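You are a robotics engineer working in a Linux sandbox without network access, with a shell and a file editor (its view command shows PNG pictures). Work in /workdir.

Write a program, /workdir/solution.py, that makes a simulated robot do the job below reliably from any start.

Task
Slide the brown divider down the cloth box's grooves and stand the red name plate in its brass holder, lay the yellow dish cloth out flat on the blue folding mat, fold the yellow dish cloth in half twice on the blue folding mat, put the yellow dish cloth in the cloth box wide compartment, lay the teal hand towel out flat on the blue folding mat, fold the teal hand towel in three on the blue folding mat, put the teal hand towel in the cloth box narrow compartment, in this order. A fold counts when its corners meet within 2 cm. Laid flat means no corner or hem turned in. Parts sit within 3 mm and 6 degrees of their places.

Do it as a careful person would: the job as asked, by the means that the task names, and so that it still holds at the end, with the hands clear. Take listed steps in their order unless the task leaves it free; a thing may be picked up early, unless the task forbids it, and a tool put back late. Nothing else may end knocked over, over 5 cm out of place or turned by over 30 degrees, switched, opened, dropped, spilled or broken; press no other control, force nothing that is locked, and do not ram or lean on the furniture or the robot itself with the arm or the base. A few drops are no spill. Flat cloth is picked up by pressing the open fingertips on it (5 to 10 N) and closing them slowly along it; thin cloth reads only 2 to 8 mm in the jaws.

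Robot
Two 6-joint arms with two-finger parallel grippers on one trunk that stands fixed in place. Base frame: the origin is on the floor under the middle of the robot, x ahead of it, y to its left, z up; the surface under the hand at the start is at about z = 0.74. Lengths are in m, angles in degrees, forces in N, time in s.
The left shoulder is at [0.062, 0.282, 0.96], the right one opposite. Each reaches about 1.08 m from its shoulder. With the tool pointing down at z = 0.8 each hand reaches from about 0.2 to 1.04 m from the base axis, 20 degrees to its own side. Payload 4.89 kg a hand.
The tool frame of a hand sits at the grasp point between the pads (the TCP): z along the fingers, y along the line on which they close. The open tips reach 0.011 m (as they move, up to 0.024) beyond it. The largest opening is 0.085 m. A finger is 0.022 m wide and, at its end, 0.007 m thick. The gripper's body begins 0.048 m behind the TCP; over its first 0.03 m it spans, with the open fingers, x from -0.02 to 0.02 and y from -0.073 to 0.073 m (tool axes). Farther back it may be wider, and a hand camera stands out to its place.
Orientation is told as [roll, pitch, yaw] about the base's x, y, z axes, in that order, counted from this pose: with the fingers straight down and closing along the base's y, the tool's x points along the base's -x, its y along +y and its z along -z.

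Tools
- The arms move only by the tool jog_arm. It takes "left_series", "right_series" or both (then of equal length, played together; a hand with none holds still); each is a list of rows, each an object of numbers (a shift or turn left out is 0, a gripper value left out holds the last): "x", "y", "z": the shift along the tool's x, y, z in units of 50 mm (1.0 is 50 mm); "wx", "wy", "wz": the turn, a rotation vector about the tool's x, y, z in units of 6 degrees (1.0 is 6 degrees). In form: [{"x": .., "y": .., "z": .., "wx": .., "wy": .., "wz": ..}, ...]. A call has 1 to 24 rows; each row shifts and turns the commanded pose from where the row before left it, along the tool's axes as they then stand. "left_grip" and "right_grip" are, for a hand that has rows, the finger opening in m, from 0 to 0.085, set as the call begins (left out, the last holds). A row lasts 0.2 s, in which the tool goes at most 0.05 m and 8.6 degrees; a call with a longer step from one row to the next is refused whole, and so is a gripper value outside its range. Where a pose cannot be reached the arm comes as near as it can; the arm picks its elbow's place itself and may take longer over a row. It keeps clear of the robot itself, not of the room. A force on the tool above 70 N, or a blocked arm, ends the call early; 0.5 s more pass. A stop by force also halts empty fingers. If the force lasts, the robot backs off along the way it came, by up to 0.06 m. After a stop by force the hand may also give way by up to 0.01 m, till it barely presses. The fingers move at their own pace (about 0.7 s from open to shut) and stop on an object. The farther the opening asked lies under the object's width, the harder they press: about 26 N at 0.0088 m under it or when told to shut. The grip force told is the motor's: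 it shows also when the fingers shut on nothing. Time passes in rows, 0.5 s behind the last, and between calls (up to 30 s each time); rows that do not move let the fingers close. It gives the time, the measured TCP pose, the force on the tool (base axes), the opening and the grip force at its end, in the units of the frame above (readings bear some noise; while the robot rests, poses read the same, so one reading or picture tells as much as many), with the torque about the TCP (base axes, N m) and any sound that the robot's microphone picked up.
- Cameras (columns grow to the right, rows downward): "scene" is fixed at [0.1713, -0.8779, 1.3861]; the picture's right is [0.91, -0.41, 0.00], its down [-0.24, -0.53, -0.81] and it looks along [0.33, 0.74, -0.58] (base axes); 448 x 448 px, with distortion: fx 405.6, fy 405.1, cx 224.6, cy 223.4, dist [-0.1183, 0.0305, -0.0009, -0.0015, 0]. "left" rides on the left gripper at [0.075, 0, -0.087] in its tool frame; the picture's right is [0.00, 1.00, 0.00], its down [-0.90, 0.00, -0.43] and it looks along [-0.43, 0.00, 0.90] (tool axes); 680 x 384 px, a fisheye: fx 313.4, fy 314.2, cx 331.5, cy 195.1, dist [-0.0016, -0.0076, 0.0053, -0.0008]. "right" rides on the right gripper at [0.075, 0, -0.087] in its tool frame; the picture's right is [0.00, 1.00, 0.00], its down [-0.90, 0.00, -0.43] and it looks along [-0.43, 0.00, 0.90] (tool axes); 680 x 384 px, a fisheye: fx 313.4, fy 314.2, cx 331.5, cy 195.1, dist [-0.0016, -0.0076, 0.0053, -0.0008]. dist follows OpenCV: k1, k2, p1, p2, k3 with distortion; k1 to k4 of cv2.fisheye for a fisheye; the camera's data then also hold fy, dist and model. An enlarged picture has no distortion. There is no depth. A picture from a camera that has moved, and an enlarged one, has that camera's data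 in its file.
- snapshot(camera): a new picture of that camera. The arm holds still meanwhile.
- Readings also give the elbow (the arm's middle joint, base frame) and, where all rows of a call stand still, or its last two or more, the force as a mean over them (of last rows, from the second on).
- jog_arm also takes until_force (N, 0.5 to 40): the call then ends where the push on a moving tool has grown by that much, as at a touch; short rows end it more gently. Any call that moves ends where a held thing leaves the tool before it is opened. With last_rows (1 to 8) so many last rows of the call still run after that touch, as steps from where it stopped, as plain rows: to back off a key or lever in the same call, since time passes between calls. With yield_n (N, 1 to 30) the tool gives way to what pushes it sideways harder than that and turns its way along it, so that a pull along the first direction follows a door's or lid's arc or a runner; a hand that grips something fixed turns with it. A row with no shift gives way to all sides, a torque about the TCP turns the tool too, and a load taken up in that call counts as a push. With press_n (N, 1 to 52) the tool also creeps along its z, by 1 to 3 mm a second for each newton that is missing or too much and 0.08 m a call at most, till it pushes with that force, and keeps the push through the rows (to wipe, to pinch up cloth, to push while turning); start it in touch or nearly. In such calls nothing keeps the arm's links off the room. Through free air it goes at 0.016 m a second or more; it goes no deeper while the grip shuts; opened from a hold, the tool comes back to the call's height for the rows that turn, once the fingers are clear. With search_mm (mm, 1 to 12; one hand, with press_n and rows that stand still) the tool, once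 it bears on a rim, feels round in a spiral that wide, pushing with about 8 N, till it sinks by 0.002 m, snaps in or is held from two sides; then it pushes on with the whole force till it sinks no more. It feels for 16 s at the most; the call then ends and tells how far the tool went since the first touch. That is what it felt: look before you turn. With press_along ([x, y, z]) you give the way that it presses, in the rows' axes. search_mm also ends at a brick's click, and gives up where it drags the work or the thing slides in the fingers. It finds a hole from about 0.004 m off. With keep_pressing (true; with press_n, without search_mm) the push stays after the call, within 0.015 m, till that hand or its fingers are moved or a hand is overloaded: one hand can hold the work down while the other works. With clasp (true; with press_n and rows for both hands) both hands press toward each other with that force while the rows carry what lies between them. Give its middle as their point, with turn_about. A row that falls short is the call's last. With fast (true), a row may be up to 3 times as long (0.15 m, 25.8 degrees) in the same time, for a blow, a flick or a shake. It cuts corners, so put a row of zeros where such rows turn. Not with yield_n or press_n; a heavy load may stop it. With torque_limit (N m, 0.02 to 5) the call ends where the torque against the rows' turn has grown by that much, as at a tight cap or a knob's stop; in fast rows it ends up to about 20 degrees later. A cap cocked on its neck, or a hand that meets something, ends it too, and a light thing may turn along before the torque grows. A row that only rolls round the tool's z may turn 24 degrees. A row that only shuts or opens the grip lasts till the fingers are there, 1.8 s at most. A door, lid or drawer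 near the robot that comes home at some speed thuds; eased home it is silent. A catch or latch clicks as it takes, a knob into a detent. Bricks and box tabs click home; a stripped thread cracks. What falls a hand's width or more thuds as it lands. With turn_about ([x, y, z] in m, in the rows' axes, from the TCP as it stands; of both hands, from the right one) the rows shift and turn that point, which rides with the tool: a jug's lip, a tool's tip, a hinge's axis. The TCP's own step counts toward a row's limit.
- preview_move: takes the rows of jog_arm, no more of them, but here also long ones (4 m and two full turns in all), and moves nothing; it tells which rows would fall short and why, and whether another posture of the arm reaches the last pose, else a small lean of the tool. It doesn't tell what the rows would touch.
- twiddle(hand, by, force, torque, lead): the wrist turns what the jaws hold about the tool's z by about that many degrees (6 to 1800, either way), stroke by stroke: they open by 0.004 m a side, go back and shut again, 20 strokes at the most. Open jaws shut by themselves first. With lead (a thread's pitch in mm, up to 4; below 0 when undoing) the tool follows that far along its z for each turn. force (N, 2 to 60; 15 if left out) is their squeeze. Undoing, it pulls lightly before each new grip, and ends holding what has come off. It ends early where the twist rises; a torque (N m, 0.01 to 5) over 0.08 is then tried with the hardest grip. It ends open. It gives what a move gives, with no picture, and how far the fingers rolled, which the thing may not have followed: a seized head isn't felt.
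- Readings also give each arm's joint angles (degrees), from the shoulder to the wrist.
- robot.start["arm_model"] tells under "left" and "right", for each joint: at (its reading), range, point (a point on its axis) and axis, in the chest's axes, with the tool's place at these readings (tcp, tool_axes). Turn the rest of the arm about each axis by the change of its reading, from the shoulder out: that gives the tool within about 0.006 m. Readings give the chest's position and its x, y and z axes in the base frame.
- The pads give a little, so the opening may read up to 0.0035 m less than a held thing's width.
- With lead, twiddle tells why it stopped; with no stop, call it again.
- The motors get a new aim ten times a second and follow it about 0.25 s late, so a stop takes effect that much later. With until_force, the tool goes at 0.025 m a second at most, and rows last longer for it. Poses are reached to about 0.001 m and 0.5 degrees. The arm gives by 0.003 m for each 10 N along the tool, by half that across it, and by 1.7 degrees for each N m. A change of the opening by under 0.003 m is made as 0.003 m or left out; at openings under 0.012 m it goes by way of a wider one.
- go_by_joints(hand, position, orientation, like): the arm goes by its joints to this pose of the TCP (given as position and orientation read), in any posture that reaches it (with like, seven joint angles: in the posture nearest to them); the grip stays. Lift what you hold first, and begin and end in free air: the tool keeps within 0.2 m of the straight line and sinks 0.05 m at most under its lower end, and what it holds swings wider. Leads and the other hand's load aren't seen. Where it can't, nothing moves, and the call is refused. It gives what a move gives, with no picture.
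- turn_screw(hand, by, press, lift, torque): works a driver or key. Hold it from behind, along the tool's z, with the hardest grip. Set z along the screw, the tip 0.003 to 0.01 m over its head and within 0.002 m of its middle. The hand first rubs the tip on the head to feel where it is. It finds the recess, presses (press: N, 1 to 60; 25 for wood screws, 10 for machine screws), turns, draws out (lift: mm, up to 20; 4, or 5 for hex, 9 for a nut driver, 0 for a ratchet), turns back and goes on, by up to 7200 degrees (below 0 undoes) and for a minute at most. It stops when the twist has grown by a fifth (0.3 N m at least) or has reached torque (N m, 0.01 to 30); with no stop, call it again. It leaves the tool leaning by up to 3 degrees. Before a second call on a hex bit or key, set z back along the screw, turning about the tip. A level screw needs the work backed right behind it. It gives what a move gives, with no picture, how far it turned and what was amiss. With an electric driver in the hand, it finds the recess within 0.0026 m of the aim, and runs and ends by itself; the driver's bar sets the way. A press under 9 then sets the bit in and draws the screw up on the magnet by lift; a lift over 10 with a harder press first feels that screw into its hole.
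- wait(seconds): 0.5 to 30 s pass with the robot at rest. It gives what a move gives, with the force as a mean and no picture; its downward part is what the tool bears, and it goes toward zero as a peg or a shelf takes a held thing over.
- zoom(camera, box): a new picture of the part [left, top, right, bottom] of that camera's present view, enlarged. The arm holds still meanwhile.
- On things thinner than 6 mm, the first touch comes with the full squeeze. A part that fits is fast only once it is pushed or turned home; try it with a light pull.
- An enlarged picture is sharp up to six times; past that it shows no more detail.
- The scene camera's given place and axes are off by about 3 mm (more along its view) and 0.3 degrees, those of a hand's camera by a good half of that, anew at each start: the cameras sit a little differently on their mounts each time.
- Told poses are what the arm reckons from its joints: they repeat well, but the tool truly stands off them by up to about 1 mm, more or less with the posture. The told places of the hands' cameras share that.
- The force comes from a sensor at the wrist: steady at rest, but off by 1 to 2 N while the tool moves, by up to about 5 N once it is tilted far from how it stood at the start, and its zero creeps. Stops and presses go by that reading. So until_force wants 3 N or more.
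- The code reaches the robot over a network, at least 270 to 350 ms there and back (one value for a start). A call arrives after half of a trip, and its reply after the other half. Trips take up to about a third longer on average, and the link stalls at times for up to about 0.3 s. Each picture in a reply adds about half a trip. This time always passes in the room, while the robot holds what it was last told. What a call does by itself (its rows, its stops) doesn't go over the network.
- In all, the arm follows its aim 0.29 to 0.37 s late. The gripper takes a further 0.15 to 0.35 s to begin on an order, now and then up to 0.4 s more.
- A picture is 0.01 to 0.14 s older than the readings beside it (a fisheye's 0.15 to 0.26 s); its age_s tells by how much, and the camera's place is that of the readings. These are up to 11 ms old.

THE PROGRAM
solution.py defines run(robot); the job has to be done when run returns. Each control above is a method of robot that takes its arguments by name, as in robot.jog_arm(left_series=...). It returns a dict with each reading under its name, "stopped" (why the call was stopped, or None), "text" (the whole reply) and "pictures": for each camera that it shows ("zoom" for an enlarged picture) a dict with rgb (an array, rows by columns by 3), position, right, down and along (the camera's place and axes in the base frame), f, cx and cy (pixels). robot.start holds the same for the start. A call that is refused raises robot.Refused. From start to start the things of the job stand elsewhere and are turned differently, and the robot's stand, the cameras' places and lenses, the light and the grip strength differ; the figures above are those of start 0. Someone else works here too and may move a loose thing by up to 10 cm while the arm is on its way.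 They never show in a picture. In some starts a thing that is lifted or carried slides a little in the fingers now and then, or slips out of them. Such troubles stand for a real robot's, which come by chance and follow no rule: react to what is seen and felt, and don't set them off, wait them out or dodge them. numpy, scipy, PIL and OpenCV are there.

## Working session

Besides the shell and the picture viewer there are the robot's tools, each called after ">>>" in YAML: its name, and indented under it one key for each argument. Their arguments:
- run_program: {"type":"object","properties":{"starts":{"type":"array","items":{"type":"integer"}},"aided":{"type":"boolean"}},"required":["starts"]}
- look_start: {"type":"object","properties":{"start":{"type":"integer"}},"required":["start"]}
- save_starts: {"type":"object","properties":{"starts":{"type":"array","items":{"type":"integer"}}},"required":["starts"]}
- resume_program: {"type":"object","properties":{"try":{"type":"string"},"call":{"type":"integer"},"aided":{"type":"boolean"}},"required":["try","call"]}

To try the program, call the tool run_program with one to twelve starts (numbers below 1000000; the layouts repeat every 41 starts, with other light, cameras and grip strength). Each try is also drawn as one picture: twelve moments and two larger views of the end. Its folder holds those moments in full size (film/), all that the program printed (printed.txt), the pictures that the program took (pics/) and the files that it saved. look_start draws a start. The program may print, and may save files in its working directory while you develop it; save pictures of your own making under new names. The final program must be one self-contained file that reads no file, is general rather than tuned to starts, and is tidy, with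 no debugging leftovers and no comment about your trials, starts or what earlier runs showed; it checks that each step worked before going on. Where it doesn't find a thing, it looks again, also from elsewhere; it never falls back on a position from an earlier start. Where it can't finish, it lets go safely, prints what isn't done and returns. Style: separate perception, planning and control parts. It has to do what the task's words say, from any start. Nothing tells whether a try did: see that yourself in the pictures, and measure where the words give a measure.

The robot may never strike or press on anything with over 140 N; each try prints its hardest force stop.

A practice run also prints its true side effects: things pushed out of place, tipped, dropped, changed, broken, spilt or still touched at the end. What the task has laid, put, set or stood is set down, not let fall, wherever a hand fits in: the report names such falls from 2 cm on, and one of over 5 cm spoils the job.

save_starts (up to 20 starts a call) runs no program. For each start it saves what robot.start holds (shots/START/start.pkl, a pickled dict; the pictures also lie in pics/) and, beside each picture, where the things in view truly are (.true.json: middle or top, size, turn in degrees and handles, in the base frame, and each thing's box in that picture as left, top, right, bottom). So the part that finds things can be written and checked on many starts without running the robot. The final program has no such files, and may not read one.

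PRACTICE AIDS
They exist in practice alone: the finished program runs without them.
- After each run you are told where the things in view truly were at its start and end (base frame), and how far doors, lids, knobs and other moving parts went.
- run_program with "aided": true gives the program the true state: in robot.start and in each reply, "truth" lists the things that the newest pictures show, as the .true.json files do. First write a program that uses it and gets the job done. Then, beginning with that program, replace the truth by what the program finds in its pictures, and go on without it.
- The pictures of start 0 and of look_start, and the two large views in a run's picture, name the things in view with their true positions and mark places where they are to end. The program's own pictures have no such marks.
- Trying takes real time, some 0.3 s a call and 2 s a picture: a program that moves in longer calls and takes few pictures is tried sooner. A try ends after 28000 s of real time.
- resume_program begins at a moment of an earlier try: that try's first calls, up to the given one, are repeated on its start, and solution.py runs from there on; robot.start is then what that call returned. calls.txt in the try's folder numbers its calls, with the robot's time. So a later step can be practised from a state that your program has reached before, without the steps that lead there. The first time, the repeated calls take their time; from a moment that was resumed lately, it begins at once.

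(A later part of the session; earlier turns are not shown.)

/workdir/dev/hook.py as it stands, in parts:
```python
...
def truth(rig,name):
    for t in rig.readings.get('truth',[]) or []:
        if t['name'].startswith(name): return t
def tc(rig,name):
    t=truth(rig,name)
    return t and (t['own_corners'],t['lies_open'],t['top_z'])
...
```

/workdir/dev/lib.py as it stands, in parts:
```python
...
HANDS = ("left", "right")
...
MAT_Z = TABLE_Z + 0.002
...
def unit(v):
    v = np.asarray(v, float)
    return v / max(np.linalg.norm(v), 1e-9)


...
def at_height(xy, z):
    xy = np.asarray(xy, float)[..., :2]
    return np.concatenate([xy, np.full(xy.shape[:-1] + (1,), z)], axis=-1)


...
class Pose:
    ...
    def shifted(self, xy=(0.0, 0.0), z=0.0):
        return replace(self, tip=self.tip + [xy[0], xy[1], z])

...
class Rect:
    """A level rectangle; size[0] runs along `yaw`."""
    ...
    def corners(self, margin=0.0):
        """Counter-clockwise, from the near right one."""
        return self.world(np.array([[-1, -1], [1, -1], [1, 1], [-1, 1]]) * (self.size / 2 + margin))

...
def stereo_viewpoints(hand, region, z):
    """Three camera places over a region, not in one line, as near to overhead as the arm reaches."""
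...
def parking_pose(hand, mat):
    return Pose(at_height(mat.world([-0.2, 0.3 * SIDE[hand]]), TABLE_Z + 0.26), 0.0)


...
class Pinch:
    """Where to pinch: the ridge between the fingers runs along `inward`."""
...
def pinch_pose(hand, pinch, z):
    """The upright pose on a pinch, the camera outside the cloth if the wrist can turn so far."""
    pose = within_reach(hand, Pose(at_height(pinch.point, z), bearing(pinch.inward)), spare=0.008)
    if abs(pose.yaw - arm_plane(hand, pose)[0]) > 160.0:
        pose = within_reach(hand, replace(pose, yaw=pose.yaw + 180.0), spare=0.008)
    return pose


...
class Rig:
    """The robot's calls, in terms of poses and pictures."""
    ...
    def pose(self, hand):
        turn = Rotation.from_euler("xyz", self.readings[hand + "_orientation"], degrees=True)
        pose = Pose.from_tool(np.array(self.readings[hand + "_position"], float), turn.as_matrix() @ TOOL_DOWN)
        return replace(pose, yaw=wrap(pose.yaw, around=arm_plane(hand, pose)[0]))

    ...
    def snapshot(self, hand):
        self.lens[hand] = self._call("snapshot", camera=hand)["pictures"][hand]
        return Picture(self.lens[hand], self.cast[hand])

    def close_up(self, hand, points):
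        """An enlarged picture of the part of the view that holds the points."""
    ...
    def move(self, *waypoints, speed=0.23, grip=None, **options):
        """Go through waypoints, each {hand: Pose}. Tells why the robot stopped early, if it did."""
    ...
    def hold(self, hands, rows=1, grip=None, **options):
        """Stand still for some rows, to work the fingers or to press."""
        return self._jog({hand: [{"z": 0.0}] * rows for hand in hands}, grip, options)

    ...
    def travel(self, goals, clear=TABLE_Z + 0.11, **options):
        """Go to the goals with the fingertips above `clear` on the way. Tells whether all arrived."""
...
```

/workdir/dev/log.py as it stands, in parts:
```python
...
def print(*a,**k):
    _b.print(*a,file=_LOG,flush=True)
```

```bash
cd /workdir && cat src/12_mat.py src/16_cloth.py src/20_plan_arm.py
```

```text
# =============================================================================
# Perception: the mat
# =============================================================================

TABLE_AREA = np.array([[0.2, -0.85], [1.15, 0.75]])


def find_mat(pictures):
    """The mat as a Rect, from the picture that shows most of it; or None."""
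    raster = Raster(TABLE_AREA, 0.002)
    blobs = [raster.blob(is_blue(*chroma(raster.view(p, MAT_Z))), 0.008, 0.06) for p in pictures]
    blobs = [b for b in blobs if b is not None]
    if not blobs:
        return None
    blob = max(blobs, key=np.sum)
    mat = Rect.around(raster.xy[blob])
    return mat if blob.sum() * raster.step ** 2 > 0.85 * mat.size.prod() else None


def colour_cast(picture, mat):
    """What the camera adds to the chroma, told from the mat's blue."""
    raster = Raster(mat.corners(-0.03), 0.004)
    red, blue = chroma(raster.view(picture, MAT_Z))
    seen = is_blue(red, blue)
    if seen.sum() < 200:
        return np.zeros(2)
    return np.array([np.median(red[seen]), np.median(blue[seen])]) - MAT_CHROMA


# =============================================================================
# Perception: cloth
# =============================================================================

@dataclass(frozen=True)
class Cloth:
    name: str
    size: tuple
    sure_colour: object
    edge_colour: object


DISH_CLOTH = Cloth("yellow dish cloth", (0.28, 0.28), is_yellow, is_yellowish)
HAND_TOWEL = Cloth("teal hand towel", (0.24, 0.20), is_teal, is_tealish)


def cloth_mask(cloth, raster, image):
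    """Where the cloth is in a top view; or None."""
    colours = chroma(image)
    sure = cv2.morphologyEx(np.uint8(cloth.sure_colour(*colours)), cv2.MORPH_CLOSE, raster.disc(0.003))
    core = raster.blob(sure, 0.008, 0.002)
    if core is None:
        return None
    near = cv2.dilate(np.uint8(core), raster.disc(0.014)) > 0
    return raster.blob(core | (near & cloth.edge_colour(*colours)), 0.0015, 0.002)


def weave(image, mask):
    """The cloth's fine pattern at even contrast, zero off the cloth."""
    inside = np.float32(cv2.erode(np.uint8(mask), np.ones((5, 5), np.uint8)))

    def smooth(values, sigma):
        return cv2.GaussianBlur(values * inside, (0, 0), sigma) / (cv2.GaussianBlur(inside, (0, 0), sigma) + 1e-4)

    shade = np.log(image.sum(axis=2) + 10.0)
    detail = smooth(shade, 0.9) - smooth(shade, 3.0)
    return inside * detail / np.sqrt(smooth(detail ** 2, 3.0) + 1e-7)


def height_map(raster, pictures, images, masks, z):
    """The cloth's height over the plane z at each cell of the first view, by a plane sweep."""
    weaves = [weave(image, mask) for image, mask in zip(images, masks)]
    heights = np.arange(-0.006, 0.062, 0.001)
    eye = pictures[0].position
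    agreement = []
    for height in heights:
        total, squares = weaves[0].copy(), weaves[0] ** 2
        for picture, pattern in zip(pictures[1:], weaves[1:]):
            other = picture.position
            shrink, grow = 1 - height / (eye[2] - z), 1 / (1 - height / (other[2] - z))
            corner = other[:2] + (eye[:2] + (raster.origin - eye[:2]) * shrink - other[:2]) * grow
            row, column = (corner - raster.origin) / raster.step
            warp = np.array([[shrink * grow, 0, column], [0, shrink * grow, row]])
            moved = cv2.warpAffine(pattern, warp, raster.shape[::-1], flags=cv2.INTER_CUBIC | cv2.WARP_INVERSE_MAP)
            total += moved
            squares += moved ** 2
        agreement.append(cv2.GaussianBlur(total ** 2 - squares, (0, 0), 0.003 / raster.step))
    best = cv2.medianBlur(np.uint8(np.argmax(agreement, axis=0)), 7)
    return np.where(masks[0], heights[best], 0.0)


@dataclass
class Vertex:
    """A point where the cloth's outline turns outward."""
    index: int                # along the outline
    point: np.ndarray
    inward: np.ndarray
    angle: float
    blunt: float              # how far the tip is rounded off
    height: float             # of the cloth just behind it
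    bend: float               # how far its legs are from straight

    @property
    def cornerness(self):
        """How much this looks like one of the cloth's own corners, lying free."""
        square = ramp(abs(self.angle - 90.0), 22.0, 8.0) * ramp(self.blunt, 0.004, 0.002)
        return square * (0.35 + 0.65 * ramp(self.height, 0.016, 0.007))


class ClothShape:
    """A cloth as it lies: outline, heights and the vertices of the outline."""

    def __init__(self, raster, mask, heights, eye, z):
        self.raster, self.mask, self.heights = raster, mask, heights
        self.seen = raster.outline(mask)
        ahead = np.roll(self.seen, -4, axis=0) - np.roll(self.seen, 4, axis=0)
        self.inward = left_of(ahead.T).T / np.linalg.norm(ahead, axis=1, keepdims=True).clip(1e-9)
        rim = raster.read(heights, self.seen + 0.005 * self.inward)
        self.rim = ndimage.median_filter(rim, 11, mode="wrap")
        parallax = 1 - ndimage.gaussian_filter1d(self.rim.clip(0), 4, mode="wrap") / (eye[2] - z)
        self.outline = eye[:2] + (self.seen - eye[:2]) * parallax[:, None]
        self.area = cv2.contourArea(np.float32(self.outline))
        self.centre = raster.xy[mask].mean(axis=0)
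        self.bounds = Rect.around(self.outline)
        self.turn = self._turning(10)
        peaks = (self.turn == ndimage.maximum_filter1d(self.turn, 25, mode="wrap")) & (self.turn > 28.0)
        self.vertices = [self._vertex(index) for index in np.flatnonzero(peaks)]

    def _turning(self, span):
        """Degrees by which the outline turns at each point, outward vertices positive."""
        before = self.seen - np.roll(self.seen, span, axis=0)
        after = np.roll(self.seen, -span, axis=0) - self.seen
        return np.degrees(np.arctan2(np.sum(left_of(before.T).T * after, axis=1), np.sum(before * after, axis=1)))

    def _vertex(self, index):
        legs, bend = [], 0.0
        for way in (1, -1):
            points = self.seen.take(index + way * np.arange(4, 24), axis=0, mode="wrap")
            middle = points.mean(axis=0)
            along = unit(points[10:].mean(axis=0) - points[:10].mean(axis=0))
            bend = max(bend, np.abs((points - middle) @ left_of(along)).max())
            legs.append((middle, along))
        (first, ahead), (second, back) = legs
        normals = np.array([left_of(ahead), left_of(back)])
        apex = np.linalg.lstsq(normals, [normals[0] @ first, normals[1] @ second], rcond=None)[0]
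        behind = self.mask & (np.linalg.norm(self.raster.xy - self.seen[index], axis=-1) < 0.03)
        return Vertex(index, self.outline[index], unit(ahead + back), abs(wrap(bearing(back) - bearing(ahead))),
                      float(np.linalg.norm(self.seen - apex, axis=1).min()),
                      float(np.percentile(self.heights[behind], 70)), bend)

    def edge_end(self, vertex, way):
        """Steps from a vertex to where the outline next kinks, in or out."""
        turn = self.turn.take(vertex.index + way * np.arange(len(self.seen) // 2), mode="wrap")
        kinks = np.flatnonzero((turn[15:] > 28.0) | (turn[15:] < -22.0)) + 15
        if not len(kinks):
            return len(turn)
        return int(kinks[0] + np.argmax(np.sign(turn[kinks[0]]) * turn[kinks[0]:kinks[0] + 14]))


def measure_cloth(cloth, pictures, region, z):
    """The ClothShape in a region seen from several places; or None if a view lacks it."""
    coarse = Raster(region, 0.002)
    found = cloth_mask(cloth, coarse, coarse.view(pictures[0], z))
    if found is None:
        return None
    raster = Raster(coarse.xy[found], 0.0007, margin=0.025)
    images = [raster.view(picture, z) for picture in pictures]
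    masks = [cloth_mask(cloth, raster, image) for image in images]
    if any(mask is None for mask in masks):
        return None
    return ClothShape(raster, masks[0], height_map(raster, pictures, images, masks, z), pictures[0].position, z)


def spot_cloth(cloth, picture, mat):
    """The rough outline of a cloth anywhere on the table; or None."""
    raster = Raster(mat.world([[-mat.size[0] / 2 - 0.01, -0.6], [0.42, 0.58]]), 0.002)
    mask = cloth_mask(cloth, raster, raster.view(picture, MAT_Z + 0.005))
    return None if mask is None else raster.outline(mask, 0.005)


# =============================================================================
# Planning: reach and viewpoints
# =============================================================================

ARM_BASE = {"left": np.array([0.06, 0.42, 0.96]), "right": np.array([0.06, -0.42, 0.96])}
ARM_LENGTH = 0.817                    # upper arm and forearm
WRIST_ACROSS, WRIST_AHEAD, WRIST_TO_TCP = 0.127, 0.100, 0.242


def arm_plane(hand, pose):
    """The bearing of the arm's plane, and the wrist's distance and height in it."""
    wrist = pose.tcp - WRIST_TO_TCP * pose.axes[:, 2] - ARM_BASE[hand]
    span = max(np.hypot(wrist[0], wrist[1]), 1.01 * WRIST_ACROSS)
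    azimuth = bearing(wrist) + SIDE[hand] * np.degrees(np.arcsin(WRIST_ACROSS / span))
    return azimuth, np.array([np.sqrt(span ** 2 - WRIST_ACROSS ** 2), wrist[2]])


def spare_reach(hand, pose):
    """How much farther the arm could stretch at this pose."""
    azimuth, wrist = arm_plane(hand, pose)
    fingers = pose.axes[:, 2]
    ahead = unit([-fingers[2], fingers[:2] @ direction(azimuth)])
    return ARM_LENGTH - np.linalg.norm(wrist - WRIST_AHEAD * ahead)


def within_reach(hand, pose, spare=0.015):
    """The pose with its yaw in the wrist's range, leaning toward the shoulder as far as needed."""
    home = unit((ARM_BASE[hand] - pose.tip)[:2])
    for _ in range(50):
        if spare_reach(hand, pose) >= spare:
            break
        pose = replace(pose, lean=pose.lean + home)
    return replace(pose, yaw=wrap(pose.yaw, around=arm_plane(hand, pose)[0]))


def viewpoint(eye, target, yaw=0.0):
    """The pose that puts the camera at `eye`, the target's row amid those clear of the fingers."""
    ahead = direction(yaw)
    sight = np.degrees(np.arctan2((target - eye)[:2] @ ahead, eye[2] - target[2]))
    pose = Pose(np.zeros(3), yaw, ahead * (CAMERA_TILT - 14.5 - sight))
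    return replace(pose, tip=eye + pose.axes @ ([0.0, 0.0, TIP_REACH] - CAMERA_MOUNT))


def stereo_viewpoints(hand, region, z):
    """Three camera places over a region, not in one line, as near to overhead as the arm reaches."""
    target = at_height((region.min(axis=0) + region.max(axis=0)) / 2, z)
    height = float(np.clip(1.32 * np.ptp(region[:, 0]), 0.27, 0.50))
    eye = target + [0.0, 0.0, height]
    offsets = 0.2 * height * np.array([[0, 0, 0], [-0.3, SIDE[hand], 0], [-1, 0.1 * SIDE[hand], 0]])
    home = at_height(unit((ARM_BASE[hand] - eye)[:2]), 0.0)
    for _ in range(60):
        if spare_reach(hand, viewpoint(eye, target)) >= 0.015:
            break
        eye = eye + 0.01 * home
    return [viewpoint(eye + offset, target) for offset in offsets]


def parking_pose(hand, mat):
    return Pose(at_height(mat.world([-0.2, 0.3 * SIDE[hand]]), TABLE_Z + 0.26), 0.0)
```

```bash
cd /workdir && cat src/26_plan_cloth.py src/30_control.py dev/build.sh dev/hook.py dev/log.py dev/t2.py
```

```text
# =============================================================================
# Planning: cloth
# =============================================================================

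PINCH_OPENING = 0.04
LEAST_HAND_GAP = 0.13


@dataclass
class Pinch:
    """Where to pinch: the ridge between the fingers runs along `inward`."""
    point: np.ndarray
    inward: np.ndarray
    opening: float = PINCH_OPENING


def vertex_pinch(vertex):
    inset = np.clip(0.022 / np.tan(np.radians(vertex.angle / 2)), 0.016, 0.026)
    return Pinch(vertex.point + inset * vertex.inward, vertex.inward)


def pinch_pose(hand, pinch, z):
    """The upright pose on a pinch, the camera outside the cloth if the wrist can turn so far."""
    pose = within_reach(hand, Pose(at_height(pinch.point, z), bearing(pinch.inward)), spare=0.008)
    if abs(pose.yaw - arm_plane(hand, pose)[0]) > 160.0:
        pose = within_reach(hand, replace(pose, yaw=pose.yaw + 180.0), spare=0.008)
    return pose


def by_hand(first, second):
    """Two pinches, each given to the hand on its side."""
    if first.point[1] < second.point[1]:
        first, second = second, first
    return {"left": first, "right": second}


def spreading_options(cloth, shape):
    """Pairs of pinches by which a lifted cloth should fall more open, as (merit, pinch, pinch)."""
    options = []
    count = len(shape.outline)
    for vertex in shape.vertices:
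        for way in (1, -1):
            steps = shape.edge_end(vertex, way)
            end = (vertex.index + way * steps) % count
            rim = shape.rim.take(vertex.index + way * np.arange(min(steps, 80)), mode="wrap")
            hem = vertex.cornerness * (0.4 + 0.6 * ramp(np.median(rim), 0.014, 0.006))
            length = distance(vertex.point, shape.outline[end])
            if length > max(cloth.size) + 0.015:
                continue
            mates = [v for v in shape.vertices if abs(wrap(v.index - end, period=count)) < 8]
            if mates:
                merit = hem * (1.0 + 2.0 * ramp(length, 0.1, min(cloth.size)) + mates[0].cornerness)
                options.append((merit, vertex_pinch(vertex), vertex_pinch(mates[0])))
            else:
                end = (end - way * 20) % count
                merit = hem * (1.0 + 2.0 * ramp(length - 0.02, 0.1, min(cloth.size)))
                options.append((merit, vertex_pinch(vertex),
                                Pinch(shape.outline[end] + 0.013 * shape.inward[end], shape.inward[end])))
    for first, second in combinations(shape.vertices, 2):
        merit = sum(0.4 * v.cornerness + 0.15 * ramp(v.blunt, 0.005, 0.002) for v in (first, second))
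        merit += 0.4 * ramp(distance(first.point, second.point), 0.1, 0.3)
        options.append((merit, vertex_pinch(first), vertex_pinch(second)))
    options = [o for o in options if distance(o[1].point, o[2].point) >= LEAST_HAND_GAP]
    return sorted(options, key=lambda option: -option[0])


# =============================================================================
# Control
# =============================================================================

ROW_SECONDS, ROW_SHIFT, ROW_TURN, ROWS_PER_CALL = 0.2, 0.05, 6.0, 24


class Rig:
    """The robot's calls, in terms of poses and pictures."""

    def __init__(self, robot):
        self.robot = robot
        self.readings = dict(robot.start)
        self.cast = {hand: np.zeros(2) for hand in HANDS}
        self.lens = {}

    def _call(self, control, **arguments):
        reply = getattr(self.robot, control)(**arguments)
        self.readings.update(reply)
        return reply

    def pose(self, hand):
        turn = Rotation.from_euler("xyz", self.readings[hand + "_orientation"], degrees=True)
        pose = Pose.from_tool(np.array(self.readings[hand + "_position"], float), turn.as_matrix() @ TOOL_DOWN)
        return replace(pose, yaw=wrap(pose.yaw, around=arm_plane(hand, pose)[0]))

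    def opening(self, hand):
        return self.readings[hand + "_opening"]

    def force(self, hand):
        return np.array(self.readings[hand + "_ft_force"], float)

    def snapshot(self, hand):
        self.lens[hand] = self._call("snapshot", camera=hand)["pictures"][hand]
        return Picture(self.lens[hand], self.cast[hand])

    def close_up(self, hand, points):
        """An enlarged picture of the part of the view that holds the points."""
        if hand not in self.lens:
            self.snapshot(hand)
        pose = self.pose(hand)
        cos, sin = direction(CAMERA_TILT)
        right, down, along = np.array([[0, 1, 0], [-cos, 0, -sin], [-sin, 0, cos]]) @ pose.axes.T
        camera = Picture({**self.lens[hand], "position": pose.tcp + pose.axes @ CAMERA_MOUNT,
                          "right": right, "down": down, "along": along})
        pixels = camera.project(points)
        size = np.array(camera.rgb.shape[1::-1])
        low = np.clip(np.floor(pixels.min(axis=0)), 0, size - 40)
        high = np.clip(np.ceil(pixels.max(axis=0)), low + 40, size)
        reply = self._call("zoom", camera=hand, box=[int(v) for v in (*low, *high)])
        return Picture(reply["pictures"]["zoom"], self.cast[hand])

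    @staticmethod
    def _rows(poses):
        rows = []
        for before, after in zip(poses, poses[1:]):
            shift = before.axes.T @ (after.tcp - before.tcp) / ROW_SHIFT
            turn = Rotation.from_matrix(before.axes.T @ after.axes).as_rotvec(degrees=True) / ROW_TURN
            rows.append(dict(zip(("x", "y", "z", "wx", "wy", "wz"), map(float, (*shift, *turn)))))
        return rows

    @staticmethod
    def _steps(start, waypoints, speed):
        """The waypoints cut into steps of one row each, all hands in time with each other."""
        steps = []
        for goal in waypoints:
            count = 1
            for hand in goal:
                turn = np.hypot(goal[hand].yaw - start[hand].yaw, distance(goal[hand].lean, start[hand].lean))
                way = max(distance(goal[hand].tip, start[hand].tip), distance(goal[hand].tcp, start[hand].tcp))
                count = max(count, int(np.ceil(way / (speed * ROW_SECONDS) - 0.02)), int(np.ceil(turn / 7.5)))
            steps += [{hand: start[hand].toward(goal[hand], k / count) for hand in goal} for k in range(1, count + 1)]
            start = goal
        return steps

    def move(self, *waypoints, speed=0.23, grip=None, **options):
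        """Go through waypoints, each {hand: Pose}. Tells why the robot stopped early, if it did."""
        hands = list(waypoints[0])
        while waypoints:
            start = {hand: self.pose(hand) for hand in hands}
            steps = self._steps(start, waypoints, speed)
            now, waypoints = steps[:ROWS_PER_CALL], steps[ROWS_PER_CALL:]
            series = {hand: self._rows([start[hand]] + [step[hand] for step in now]) for hand in hands}
            stopped = self._jog(series, grip, options)
            if stopped:
                return stopped
        return None

    def hold(self, hands, rows=1, grip=None, **options):
        """Stand still for some rows, to work the fingers or to press."""
        return self._jog({hand: [{"z": 0.0}] * rows for hand in hands}, grip, options)

    def _jog(self, series, grip, options):
        arguments = {hand + "_series": rows for hand, rows in series.items()}
        if grip is not None:
            arguments.update({hand + "_grip": float(grip[hand] if isinstance(grip, dict) else grip) for hand in series})
        return self._call("jog_arm", **arguments, **options)["stopped"]

    def shift(self, hands, xy=(0.0, 0.0), z=0.0, **options):
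        return self.move({hand: self.pose(hand).shifted(xy, z) for hand in hands}, **options)

    def travel(self, goals, clear=TABLE_Z + 0.11, **options):
        """Go to the goals with the fingertips above `clear` on the way. Tells whether all arrived."""
        starts = {hand: self.pose(hand) for hand in goals}
        waypoints = []
        for poses in (starts, goals):
            if any(pose.tip[2] < clear - 0.005 for pose in poses.values()):
                waypoints.append({hand: within_reach(hand, pose.at(max(pose.tip[2], clear)), 0.004)
                                  for hand, pose in poses.items()})
        self.move(*waypoints, goals, **options)
        return all(distance(self.pose(hand).tip, goal.tip) < 0.006 for hand, goal in goals.items())

    def touch_down(self, hand, lowest, force=4.0):
        """Lower the hand till it bears on something. Tells whether it did."""
        return bool(self.move({hand: self.pose(hand).at(lowest)}, speed=0.02, until_force=force))

#!/bin/bash
# usage: build.sh [dev tails...]  -> solution.py ; also dev/lib.py
cd /workdir
cat src/*.py > dev/lib.py
if [ $# -eq 0 ]; then cp dev/lib.py solution.py; else cat dev/lib.py dev/log.py "$@" > solution.py; fi
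python3 -m py_compile solution.py && echo built; date

import pickle, time, traceback
def truth(rig,name):
    for t in rig.readings.get('truth',[]) or []:
        if t['name'].startswith(name): return t
def tc(rig,name):
    t=truth(rig,name)
    return t and (t['own_corners'],t['lies_open'],t['top_z'])
def guarded(f):
    def run(robot):
        try: f(robot)
        except Exception:
            print(traceback.format_exc());_b.print(traceback.format_exc()[-400:])
    return run
NCALL=[0]
_oc=Rig._call
def _lc(self,control,**a):
    t=time.time();r=_oc(self,control,**a);NCALL[0]+=1
    if control=='jog_arm':
        hs=[h for h in HANDS if h+'_series' in a]
        print('  #%d jog %d rows real %.1f clock %.1f'%(NCALL[0],len(a[hs[0]+'_series']),time.time()-t,r['clock']),{k:v for k,v in a.items() if 'series' not in k},*[(h[0],self.pose(h).tip.round(4).tolist(),round(float(self.pose(h).yaw),1),self.pose(h).lean.round(1).tolist(),r[h+'_ft_force'],r[h+'_opening']) for h in hs],('TOUCH '+r['stopped'][11:32] if 'as much as' in (r['stopped'] or '') else (r['stopped'] or '')[:200]),[l for l in r['text'].split('\n') if not l.startswith(('left','right','chest','clock','stopped'))] or '')
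    return r
Rig._call=_lc

import builtins as _b
_LOG=open('log.txt','w')
def print(*a,**k):
    _b.print(*a,file=_LOG,flush=True)
@guarded
def run(robot):
    rig=Rig(robot)
    mat=Rect(np.array([0.67,-0.08]),np.array([.35,.37]),0.0)
    def look():
        rig.travel({'right':stereo_viewpoints('right',mat.corners(),MAT_Z)[0],'left':parking_pose('left',mat)})
        rig.close_up('right',at_height(mat.corners(0.01),MAT_Z));print('RESULT',tc(rig,'yellow'))
    rig.snapshot('right')
    for opening,inset,slack,speed in ((0.03,0.022,0.004,0.12),(0.04,0.008,0.004,0.12),(0.04,0.008,0.004,0.24)):
        if truth(rig,'yellow')['lies_open']<0.6: return
        C=np.array(truth(rig,'yellow')['own_corners'])[:,:2]
        near=C[np.argsort(C[:,0])[:2]];near=near[np.argsort(-near[:,1])]
        u=unit(near[0]-near[1]);n=-left_of(u)
        P={h:pinch_pose(h,Pinch(c-SIDE[h]*u*0.018+n*inset,-SIDE[h]*u),MAT_Z+0.004) for h,c in zip(HANDS,near)}
        rig.travel({h:p.shifted(z=0.015) for h,p in P.items()},grip=opening)
        rig.move(P,speed=0.025,until_force=4)
        rig.hold(HANDS,rows=5,press_n=7)
        rig.hold(HANDS,rows=2,press_n=7,grip=0.0)
        rig.close_up('right',rig.pose('right').tip+np.array([[.05,.04,0],[-.05,-.03,0]]))
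        if min(rig.opening(h) for h in HANDS)<0.0004:
            rig.hold(HANDS,rows=1,grip=0.045);continue
        gap=distance(P['left'].tip,P['right'].tip)
        def pair(x,z,gap): return {h:within_reach(h,Pose(at_height(mat.world([x,SIDE[h]*gap/2]),MAT_Z+z),-90*SIDE[h])) for h in HANDS}
        rig.move(pair(-0.08,0.1,gap),pair(-0.08,0.31,gap))
        rig.move(pair(-0.08,0.31,0.3),speed=0.025,until_force=3.0)
        gap=distance(rig.pose('left').tip,rig.pose('right').tip)-slack
        print('gap',gap,tc(rig,'yellow'))
        rig.move(pair(-0.17,0.29,gap))
        rig.snapshot('right');print(tc(rig,'yellow'))
        rig.move(pair(0.11,0.02,gap),pair(0.135,0.004,gap),speed=speed)
        print(tc(rig,'yellow'))
        rig.hold(HANDS,rows=1,grip=0.045)
        look()
```

```bash
cd /workdir && cat dev/t_flat.py dev/mont.py dev/looks.py; ls runs/011_start2 runs/011_start2/*/ ; cat runs/011_start2/log.txt | cut -c1-330
```

```text
import pickle, time, traceback
def truth(rig,name):
    for t in rig.readings.get('truth',[]) or []:
        if t['name'].startswith(name): return t

class ClothWork:
    def __init__(self, rig, mat, cloth):
        self.rig, self.mat, self.cloth = rig, mat, cloth
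        self.n=0
    def look(self, hand=None, region=None):
        rig, mat = self.rig, self.mat
        hand = hand or ("left" if mat.centre[1] > -0.01 else "right")
        if region is None: region = mat.corners(0.0)
        views = stereo_viewpoints(hand, region, MAT_Z)
        rig.travel({hand: views[0], OTHER[hand]: parking_pose(OTHER[hand], mat)}, grip=PINCH_OPENING)
        rough = spot_cloth(self.cloth, rig.snapshot(hand), mat)
        frame = np.concatenate([rough + 0.02 * direction(a) for a in (0, 90, 180, 270)])
        pictures = []
        for k, view in enumerate(views):
            if k: rig.move({hand: view}, {hand: view})
            pictures.append(rig.close_up(hand, at_height(frame, MAT_Z + 0.005)))
        shape = measure_cloth(self.cloth, pictures, frame, MAT_Z)
        self.rec = dict(pics=[p.data for p in pictures], cast=rig.cast[hand], frame=frame, cloth=self.cloth.name, truth=truth(rig,self.cloth.name), mat=(mat.centre,mat.size,mat.yaw), call=NCALL[0])
        return shape
    def save(self, pinches):
        self.rec['pinches']=[(p.point,p.inward) for p in pinches]
        for d in self.rec['pics']:
            if not isinstance(d['rgb'],bytes): d['rgb']=cv2.imencode('.png',d['rgb'])[1].tobytes()
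        pickle.dump(self.rec,open('look_%s_%02d.pkl'%(self.cloth.name[0],self.n),'wb')); self.n+=1
    def pinch(self, pinches):
        rig=self.rig
        poses={h:pinch_pose(h,p,MAT_Z+0.02) for h,p in pinches.items()}
        if len(poses)==2:
            for h in poses:
                away=pinches[h].point-pinches[OTHER[h]].point
                if direction(poses[h].yaw)@unit(away)>0.2:
                    poses[h]=pinch_pose(h,replace(pinches[h],inward=-pinches[h].inward),MAT_Z+0.02)
        ok=rig.travel(poses,grip={h:p.opening for h,p in pinches.items()})
        print('arrived',ok)
        if not ok: return False
        for h in poses: rig.touch_down(h,TABLE_Z-0.012)
        rig.hold(poses,rows=4,grip=0.0,press_n=6)
        print('pinched',[rig.opening(h) for h in poses])
        return all(rig.opening(h)>0.0005 for h in poses)
    def release(self,hands):
        self.rig.hold(hands,rows=2,grip=0.045)
    def fetch(self, shape):
        rig,mat=self.rig,self.mat
        vs=[v for v in shape.vertices if mat.local(v.point)[1]<0.33]
        v=max(vs,key=lambda v:v.cornerness+0.3*ramp(v.blunt,0.005,0.002)-0.5*mat.local(v.point)[1])
        p=vertex_pinch(v);self.save([p])
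        if not self.pinch({'left':p}):
            self.release(['left']);return
        L=0.9*np.hypot(*self.cloth.size)
        here=rig.pose('left')
        W=[here.at(MAT_Z+0.2),Pose(at_height(mat.world([-0.05,0.22]),MAT_Z+L),here.yaw),Pose(at_height(mat.world([-0.03,-0.15]),MAT_Z+0.012),here.yaw)]
        print(rig.move(*[{'left':within_reach('left',w)} for w in W]))
        self.release(['left'])
    def spread(self, shape, pinches):
        rig,mat=self.rig,self.mat
        if not self.pinch(pinches):
            self.release(HANDS);return
        line=pinches['left'].point-pinches['right'].point
        gap=np.linalg.norm(line)
        turn=wrap(mat.yaw+90-bearing(line))
        way=1.0 if (shape.centre-pinches['left'].point)@left_of(line)>0 else -1.0
        yaws={h:rig.pose(h).yaw+turn for h in HANDS}
        def pair(x,z,gap): return {h:within_reach(h,Pose(at_height(mat.world([way*x,SIDE[h]*gap/2]),MAT_Z+z),yaws[h])) for h in HANDS}
        L=max(self.cloth.size)
        print('lift',rig.move({h:within_reach(h,rig.pose(h).shifted(z=0.08)) for h in HANDS},pair(-0.05,L+0.04,gap)))
        print('stretch',gap,rig.move(pair(-0.05,L+0.04,np.hypot(*self.cloth.size)),speed=0.025,until_force=3.5))
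        gap=distance(rig.pose('left').tip,rig.pose('right').tip)
        print('gap',gap,[rig.opening(h) for h in HANDS],[rig.force(h) for h in HANDS],truth(rig,self.cloth.name))
        gap-=0.012
        print('lay',rig.move(pair(-0.17,L+0.02,gap)),rig.move(pair(L/2-0.045,0.03,gap),pair(L/2-0.015,0.006,gap),speed=0.18))
        self.release(HANDS)

NCALL=[0]
_oc=Rig._call
def _lc(self,control,**a):
    t=time.time();r=_oc(self,control,**a);NCALL[0]+=1
    if control=='jog_arm':
        hs=[h for h in HANDS if h+'_series' in a]
        print('  #%d jog %d rows real %.1f clock %.1f'%(NCALL[0],len(a[hs[0]+'_series']),time.time()-t,r['clock']),{k:v for k,v in a.items() if 'series' not in k},*[(h[0],self.pose(h).tip.round(4).tolist(),round(float(self.pose(h).yaw),1),self.pose(h).lean.round(1).tolist(),r[h+'_ft_force'],r[h+'_opening']) for h in hs],(r['stopped'] or '')[:110],[l for l in r['text'].split('\n') if not l.startswith(('left','right','chest','clock','stopped'))] or '')
    return r
Rig._call=_lc

def run(robot):
  try:
    rig=Rig(robot)
    rig.move({h:Pose(np.array([0.55,0.17*SIDE[h]-0.05,1.12]),0.0,np.array([3.0,0])) for h in HANDS})
    pics={h:rig.snapshot(h) for h in HANDS}
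    mat=find_mat(pics.values());print(mat,truth(rig,'blue'))
    for h in HANDS: rig.cast[h]=colour_cast(pics[h],mat)
    cloth=DISH_CLOTH if int(robot.start['left_position'][0]*1e4)%3 else HAND_TOWEL
    W=ClothWork(rig,mat,cloth)
    rough=spot_cloth(cloth,Picture(pics['left'].data,rig.cast['left']),mat)
    shape=W.look('left',rough-[0,0.04])
    W.fetch(shape)
    for it in range(6):
        shape=W.look()
        print('LOOK',it,'area',shape.area,shape.bounds,truth(rig,cloth.name))
        opts=spreading_options(cloth,shape)
        if it==5: W.save([]);break
        if opts:
            W.save(opts[0][1:]);print('merit',opts[0][0])
            W.spread(shape,by_hand(*opts[0][1:]))
        else: W.fetch(shape)
  except Exception:
    print(traceback.format_exc());_b.print(traceback.format_exc()[-400:])
import sys,cv2,numpy as np
def mont(ims,cols,out,w=None,labels=None):
    ims=[cv2.imread(i) if isinstance(i,str) else i for i in ims]
    if w: ims=[cv2.resize(i,(w,int(i.shape[0]*w/i.shape[1])),interpolation=cv2.INTER_AREA) for i in ims]
    H=max(i.shape[0] for i in ims);W=max(i.shape[1] for i in ims)
    rows=(len(ims)+cols-1)//cols
    M=np.zeros((rows*H,cols*W,3),np.uint8)
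    for k,i in enumerate(ims):
        r,c=divmod(k,cols);M[r*H:r*H+i.shape[0],c*W:c*W+i.shape[1]]=i
        if labels: cv2.putText(M,str(labels[k]),(c*W+4,r*H+14),0,0.45,(255,0,255),1,cv2.LINE_AA)
    cv2.imwrite(out,M)
if __name__=='__main__':
    fs=sys.argv[4:]
    mont(fs,int(sys.argv[2]),sys.argv[1],int(sys.argv[3]),[('/'.join(f.split('/')[-3:])).replace('pics/','')[-34:] for f in fs])
import sys,glob,pickle;sys.path.insert(0,'/workdir/dev')
from lib import *
from mont import mont
def load_look(f):
    r=pickle.load(open(f,'rb'))
    for d in r['pics']:
        if isinstance(d['rgb'],bytes): d['rgb']=cv2.imdecode(np.frombuffer(d['rgb'],np.uint8),1)
    r['P']=[Picture(d,r['cast']) for d in r['pics']]
    r['cl']=DISH_CLOTH if r['cloth'][0]=='y' else HAND_TOWEL
    return r
def draw(f,px=300,half=0.22,height=False,centre=None):
    r=load_look(f);z=r.get('z',MAT_Z)
    sh=measure_cloth(r['cl'],r['P'],r['frame'],z)
    c=(r['frame'].min(0)+r['frame'].max(0))/2 if centre is None else centre
    if half is None: half=np.ptp(r['frame'],axis=0).max()/2
    ra=Raster([c-half,c+half-1e-6],2*half/px/2)
    im=ra.view(r['P'][0],z)
    im=np.clip(im*(200/np.percentile(im,99)),0,255).astype(np.uint8)[:,:,::-1]
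    if height and sh is not None:
        H=sh.raster.read(sh.heights,ra.xy);M=sh.raster.read(sh.mask,ra.xy)>.5
        im=np.where(M[...,None],cv2.applyColorMap(np.clip((H+0.004)/height*255,0,255).astype(np.uint8),cv2.COLORMAP_TURBO),im)
    im=cv2.resize(im,(px,px),interpolation=cv2.INTER_AREA)
    q=lambda p:tuple(int(v) for v in ((np.array(p[:2])-ra.origin)/ra.step/2)[::-1])
    if r['truth']:
        for p in r['truth']['own_corners']: cv2.circle(im,q(p),2,(0,0,255),-1)
    if sh is not None:
      for v in sh.vertices:
        cv2.circle(im,q(v.point),5,(255,255,255),1)
        if v.cornerness>0.05: cv2.putText(im,'%d'%min(9,v.cornerness*10),q(v.point-0.02*v.inward),0,0.4,(255,255,255),1)
    for p,d in r['pinches']: cv2.line(im,q(p-0.011*d),q(p+0.011*d),(255,0,255),2)
    lab=f.split('start')[1].replace('/look','').replace('.pkl','')+(' %.2f'%r['truth']['lies_open'] if r['truth'] else '')+' c%d'%r['call']+' '+r.get('note','')
    cv2.putText(im,lab,(3,12),0,0.42,(0,255,0),1,cv2.LINE_AA)
    return im
if __name__=='__main__':
    cols=int(sys.argv[1]);px=int(sys.argv[2]);ims=[]
    for g in sys.argv[3:]:
        ims+= [draw(f,px) for f in sorted(glob.glob(g if g.endswith('pkl') else g+'/look*.pkl'))]
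        if not g.endswith('pkl'):
            while len(ims)%cols: ims.append(np.zeros((px,px,3),np.uint8))
    mont(ims,cols,'/tmp/m.png')
runs/011_start2:
calls.txt
film
film.png
log.txt
pics
printed.txt
solution.py

runs/011_start2/film/:
00_119s.png
01_119s.png
02_126s.png
03_126s.png
04_135s.png
05_135s.png
06_142s.png
07_142s.png
08_153s.png
09_153s.png
10_154s.png
11_154s.png

runs/011_start2/pics/:
074_zoom.json
074_zoom.png
075_right.json
075_right.png
082_zoom.json
082_zoom.png
087_right.json
087_right.png
092_zoom.json
092_zoom.png
  #2 jog 15 rows real 2.8 clock 124.6 {'left_grip': 0.03, 'right_grip': 0.03} ('l', [0.5471, 0.0441, 0.762], -89.0, [0.2, -0.3], [0.2, 0.3, 0.6], 0.0304) ('r', [0.5524, -0.1943, 0.7606], 91.4, [0.0, -0.1], [0.4, 0.0, 0.2], 0.0301)  
  #3 jog 4 rows real 2.2 clock 126.3 {'until_force': 4} ('l', [0.5472, 0.0433, 0.7455], -88.9, [0.2, 0.2], [-0.3, 0.0, 0.4], 0.0304) ('r', [0.5532, -0.193, 0.7457], 91.3, [0.0, -0.1], [0.5, 0.1, 0.5], 0.0301)  
  #4 jog 5 rows real 3.8 clock 128.3 {'press_n': 7} ('l', [0.5473, 0.0432, 0.7432], -88.7, [-0.1, 0.2], [-2.2, 1.4, 7.8], 0.0304) ('r', [0.5532, -0.1931, 0.7424], 91.4, [-0.0, -0.0], [-1.0, -0.1, 8.1], 0.0301)  
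  #5 jog 2 rows real 13.8 clock 134.5 {'left_grip': 0.0, 'right_grip': 0.0, 'press_n': 7} ('l', [0.5474, 0.0429, 0.7437], -88.8, [-0.2, 0.3], [-1.5, -1.7, 6.7], 0.002) ('r', [0.554, -0.193, 0.7437], 91.0, [0.0, -0.1], [1.9, 0.6, 7.2], 0.0023)  
  #7 jog 8 rows real 7.4 clock 137.7 {} ('l', [0.5909, 0.0391, 1.0485], -89.7, [0.1, 0.0], [0.3, -0.1, -0.3], 0.0) ('r', [0.5892, -0.1981, 1.0488], 90.2, [-0.0, 0.4], [0.5, 0.3, -0.5], 0.0023)  
  #8 jog 7 rows real 5.3 clock 140.1 {'until_force': 3.0} ('l', [0.5905, 0.0695, 1.0522], -90.2, [0.1, -0.0], [-0.3, -0.6, -0.1], 0.0) ('r', [0.5901, -0.2298, 1.0521], 89.8, [-0.0, -0.2], [0.1, 0.7, 0.2], 0.0023)  
gap 0.29531660163967394 ([[0.582, -0.252, 1.049], [0.522, -0.228, 0.826], [0.658, -0.109, 0.743], [0.523, -0.194, 0.816]], 0.15, 1.062)
  #9 jog 2 rows real 3.2 clock 141.8 {} ('l', [0.4997, 0.0677, 1.0319], -89.8, [-0.0, 0.1], [0.0, -0.3, 0.0], 0.0) ('r', [0.4996, -0.228, 1.0317], 90.3, [0.0, -0.2], [0.6, -0.1, 0.0], 0.0023)  
([[0.493, -0.25, 1.028], [0.449, -0.264, 0.808], [0.642, -0.146, 0.757], [0.431, -0.262, 0.805]], 0.17, 1.042)
  #11 jog 19 rows real 12.2 clock 147.0 {} ('l', [0.8056, 0.0684, 0.7461], -90.2, [-0.1, -0.1], [-0.1, -0.3, 0.1], 0.0) ('r', [0.8049, -0.229, 0.7462], 89.9, [0.2, 0.3], [-1.5, 0.3, 1.9], 0.0023)  
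([[0.798, -0.251, 0.743], [0.607, -0.279, 0.748], [0.641, -0.145, 0.745], [0.563, -0.232, 0.768]], 0.33, 0.793)
  #12 jog 1 rows real 3.6 clock 149.0 {'left_grip': 0.045, 'right_grip': 0.045} ('l', [0.8055, 0.0683, 0.7463], -90.2, [-0.2, -0.1], [-0.4, 0.0, 0.0], 0.0448) ('r', [0.805, -0.229, 0.7458], 90.0, [0.2, 0.2], [0.3, 0.4, 0.4], 0.0452)  
  #13 jog 16 rows real 5.0 clock 153.3 {} ('l', [0.4699, 0.219, 1.0012], 0.2, [0.2, 0.0], [-0.2, 0.0, -0.3], 0.0448) ('r', [0.7218, -0.0806, 1.0805], -0.2, [10.6, 0.1], [-0.1, 0.2, -0.3], 0.0455)  
RESULT ([[0.801, -0.25, 0.764], [0.607, -0.279, 0.747], [0.641, -0.145, 0.745], [0.561, -0.234, 0.766]], 0.33, 0.786)
```

View /workdir/start0/pics/000_scene.png

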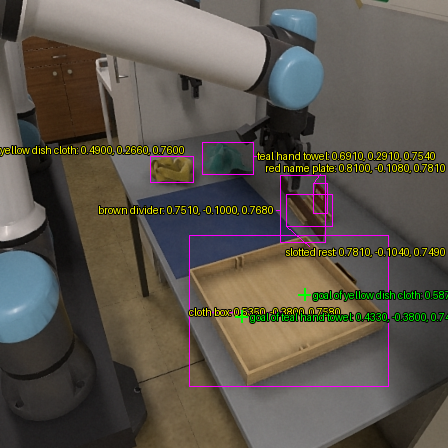

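```bash
cd /workdir && python3 dev/looks.py 7 220 runs/009_start0 runs/009_start2 runs/009_start4 && python3 dev/mont.py /tmp/m2.png 3 500 runs/011_start2/pics/074_zoom.png runs/011_start2/pics/082_zoom.png runs/011_start2/pics/087_right.png
```

```text
(no output)
```

View /tmp/m.png

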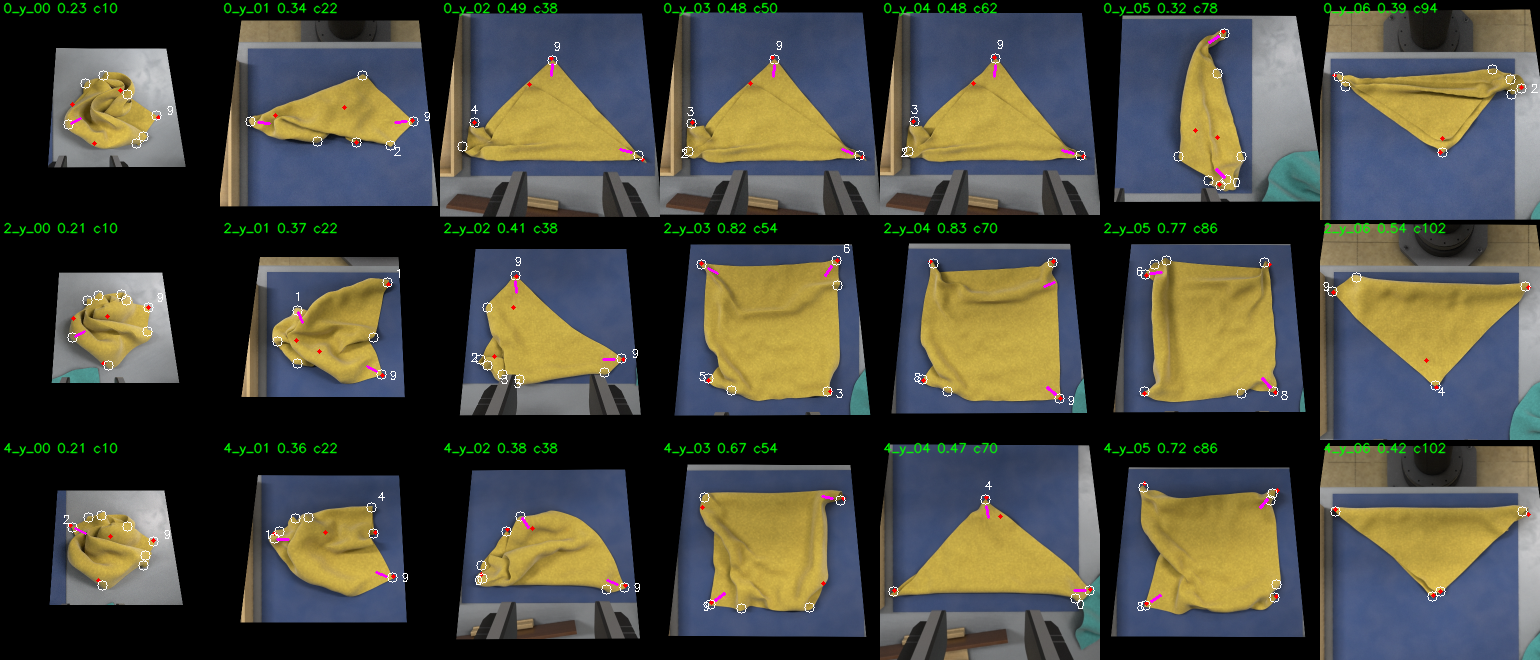

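View /tmp/m2.png

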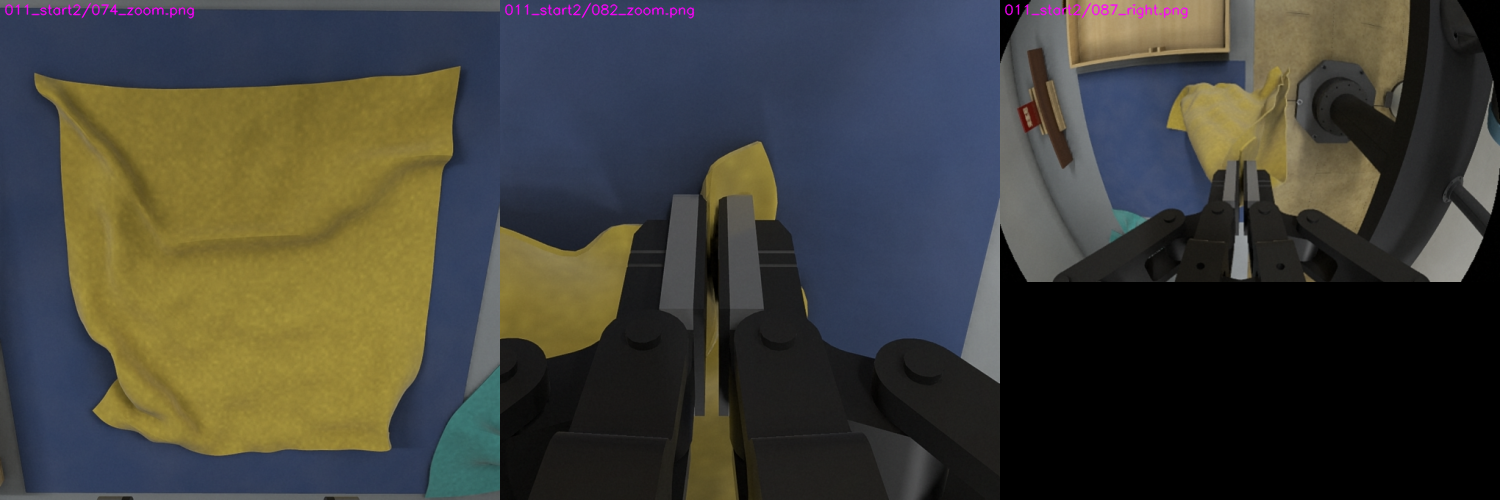

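```bash
cd /workdir && cat > dev/t3.py <<'EOF'
@guarded
def run(robot):
    rig=Rig(robot)
    mat=Rect(np.array([0.67,-0.08]),np.array([.35,.37]),0.0)
    def look():
        rig.travel({'right':stereo_viewpoints('right',mat.corners(),MAT_Z)[0],'left':parking_pose('left',mat)})
        rig.close_up('right',at_height(mat.corners(0.01),MAT_Z));print('RESULT',tc(rig,'yellow'))
    rig.snapshot('right')
    print(truth(rig,'yellow'))
    goal=Rect(mat.centre,np.array([.28,.28]),0.0).corners()
    for it,(a,b) in enumerate(((2,0),(3,1),(2,0))):
        C=np.array(truth(rig,'yellow')['own_corners'])[:,:2]
        C=np.array([C[np.argmin(np.linalg.norm(C-g,axis=1))] for g in goal])
        mid=C.mean(0)
        P={};G={}
        for h,k in zip(HANDS,(a,b)):
            d=unit(mid-C[k])
            P[h]=pinch_pose(h,Pinch(C[k]+0.025*d,d),MAT_Z+0.004)
            G[h]=goal[k]+unit(mat.centre-goal[k])*0.022
        rig.travel({h:p.shifted(z=0.015) for h,p in P.items()},grip=0.0)
        rig.move(P,speed=0.025,until_force=3)
        rig.hold(HANDS,rows=3,press_n=3)
        rig.move({h:replace(rig.pose(h),tip=at_height(G[h],rig.pose(h).tip[2])) for h in HANDS},speed=0.04,press_n=3)
        rig.snapshot('right');print(tc(rig,'yellow'))
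        look()
EOF
dev/build.sh dev/hook.py dev/t3.py
```

```text
built
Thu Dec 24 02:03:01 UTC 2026
```

>>> resume_program:
  try: "runs/009_start2"
  call: 54
  aided: true

```text
start 2: the program ran to its end; ended at 171 s after 22 calls; force stops 0; side effects: none; picture: runs/012_start2/film.png
truly, at the start (base frame, m): brown divider middle [0.935, -0.202, 0.768], turned -84.0 degrees; red name plate middle [0.994, -0.196, 0.781], turned -84.0 degrees; yellow dish cloth middle [0.603, 0.25, 0.759], its own corners [[0.589, 0.253, 0.741], [0.593, 0.186, 0.741], [0.683, 0.245, 0.741], [0.572, 0.336, 0.741]], 21% lying open; blue folding mat top [0.67, -0.08, 0.742], turned -90.0 degrees; cloth box wide compartment top [0.738, -0.43, 0.746], turned -90.0 degrees; teal hand towel middle [0.812, 0.205, 0.752], its own corners [[0.891, 0.285, 0.773], [0.884, 0.178, 0.741], [0.848, 0.086, 0.743], [0.694, 0.232, 0.742]], 44% lying open; cloth box narrow compartment top [0.584, -0.43, 0.746], turned -90.0 degrees; cloth box middle [0.685, -0.43, 0.758], turned -90.0 degrees
truly, at the end (base frame, m): brown divider middle [0.935, -0.202, 0.768], turned -84.0 degrees; red name plate middle [0.994, -0.196, 0.781], turned -84.0 degrees; yellow dish cloth middle [0.676, -0.067, 0.745], its own corners [[0.535, -0.213, 0.743], [0.809, -0.2, 0.747], [0.809, 0.057, 0.743], [0.537, 0.067, 0.744]], 90% lying open; blue folding mat top [0.67, -0.08, 0.742], turned -90.0 degrees; cloth box wide compartment top [0.738, -0.43, 0.746], turned -90.0 degrees; teal hand towel middle [0.812, 0.205, 0.752], its own corners [[0.891, 0.285, 0.773], [0.884, 0.178, 0.741], [0.848, 0.086, 0.743], [0.692, 0.231, 0.742]], 45% lying open; cloth box narrow compartment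 top [0.584, -0.43, 0.746], turned -90.0 degrees; slotted rest middle [0.964, -0.199, 0.749], turned -84.0 degrees
```

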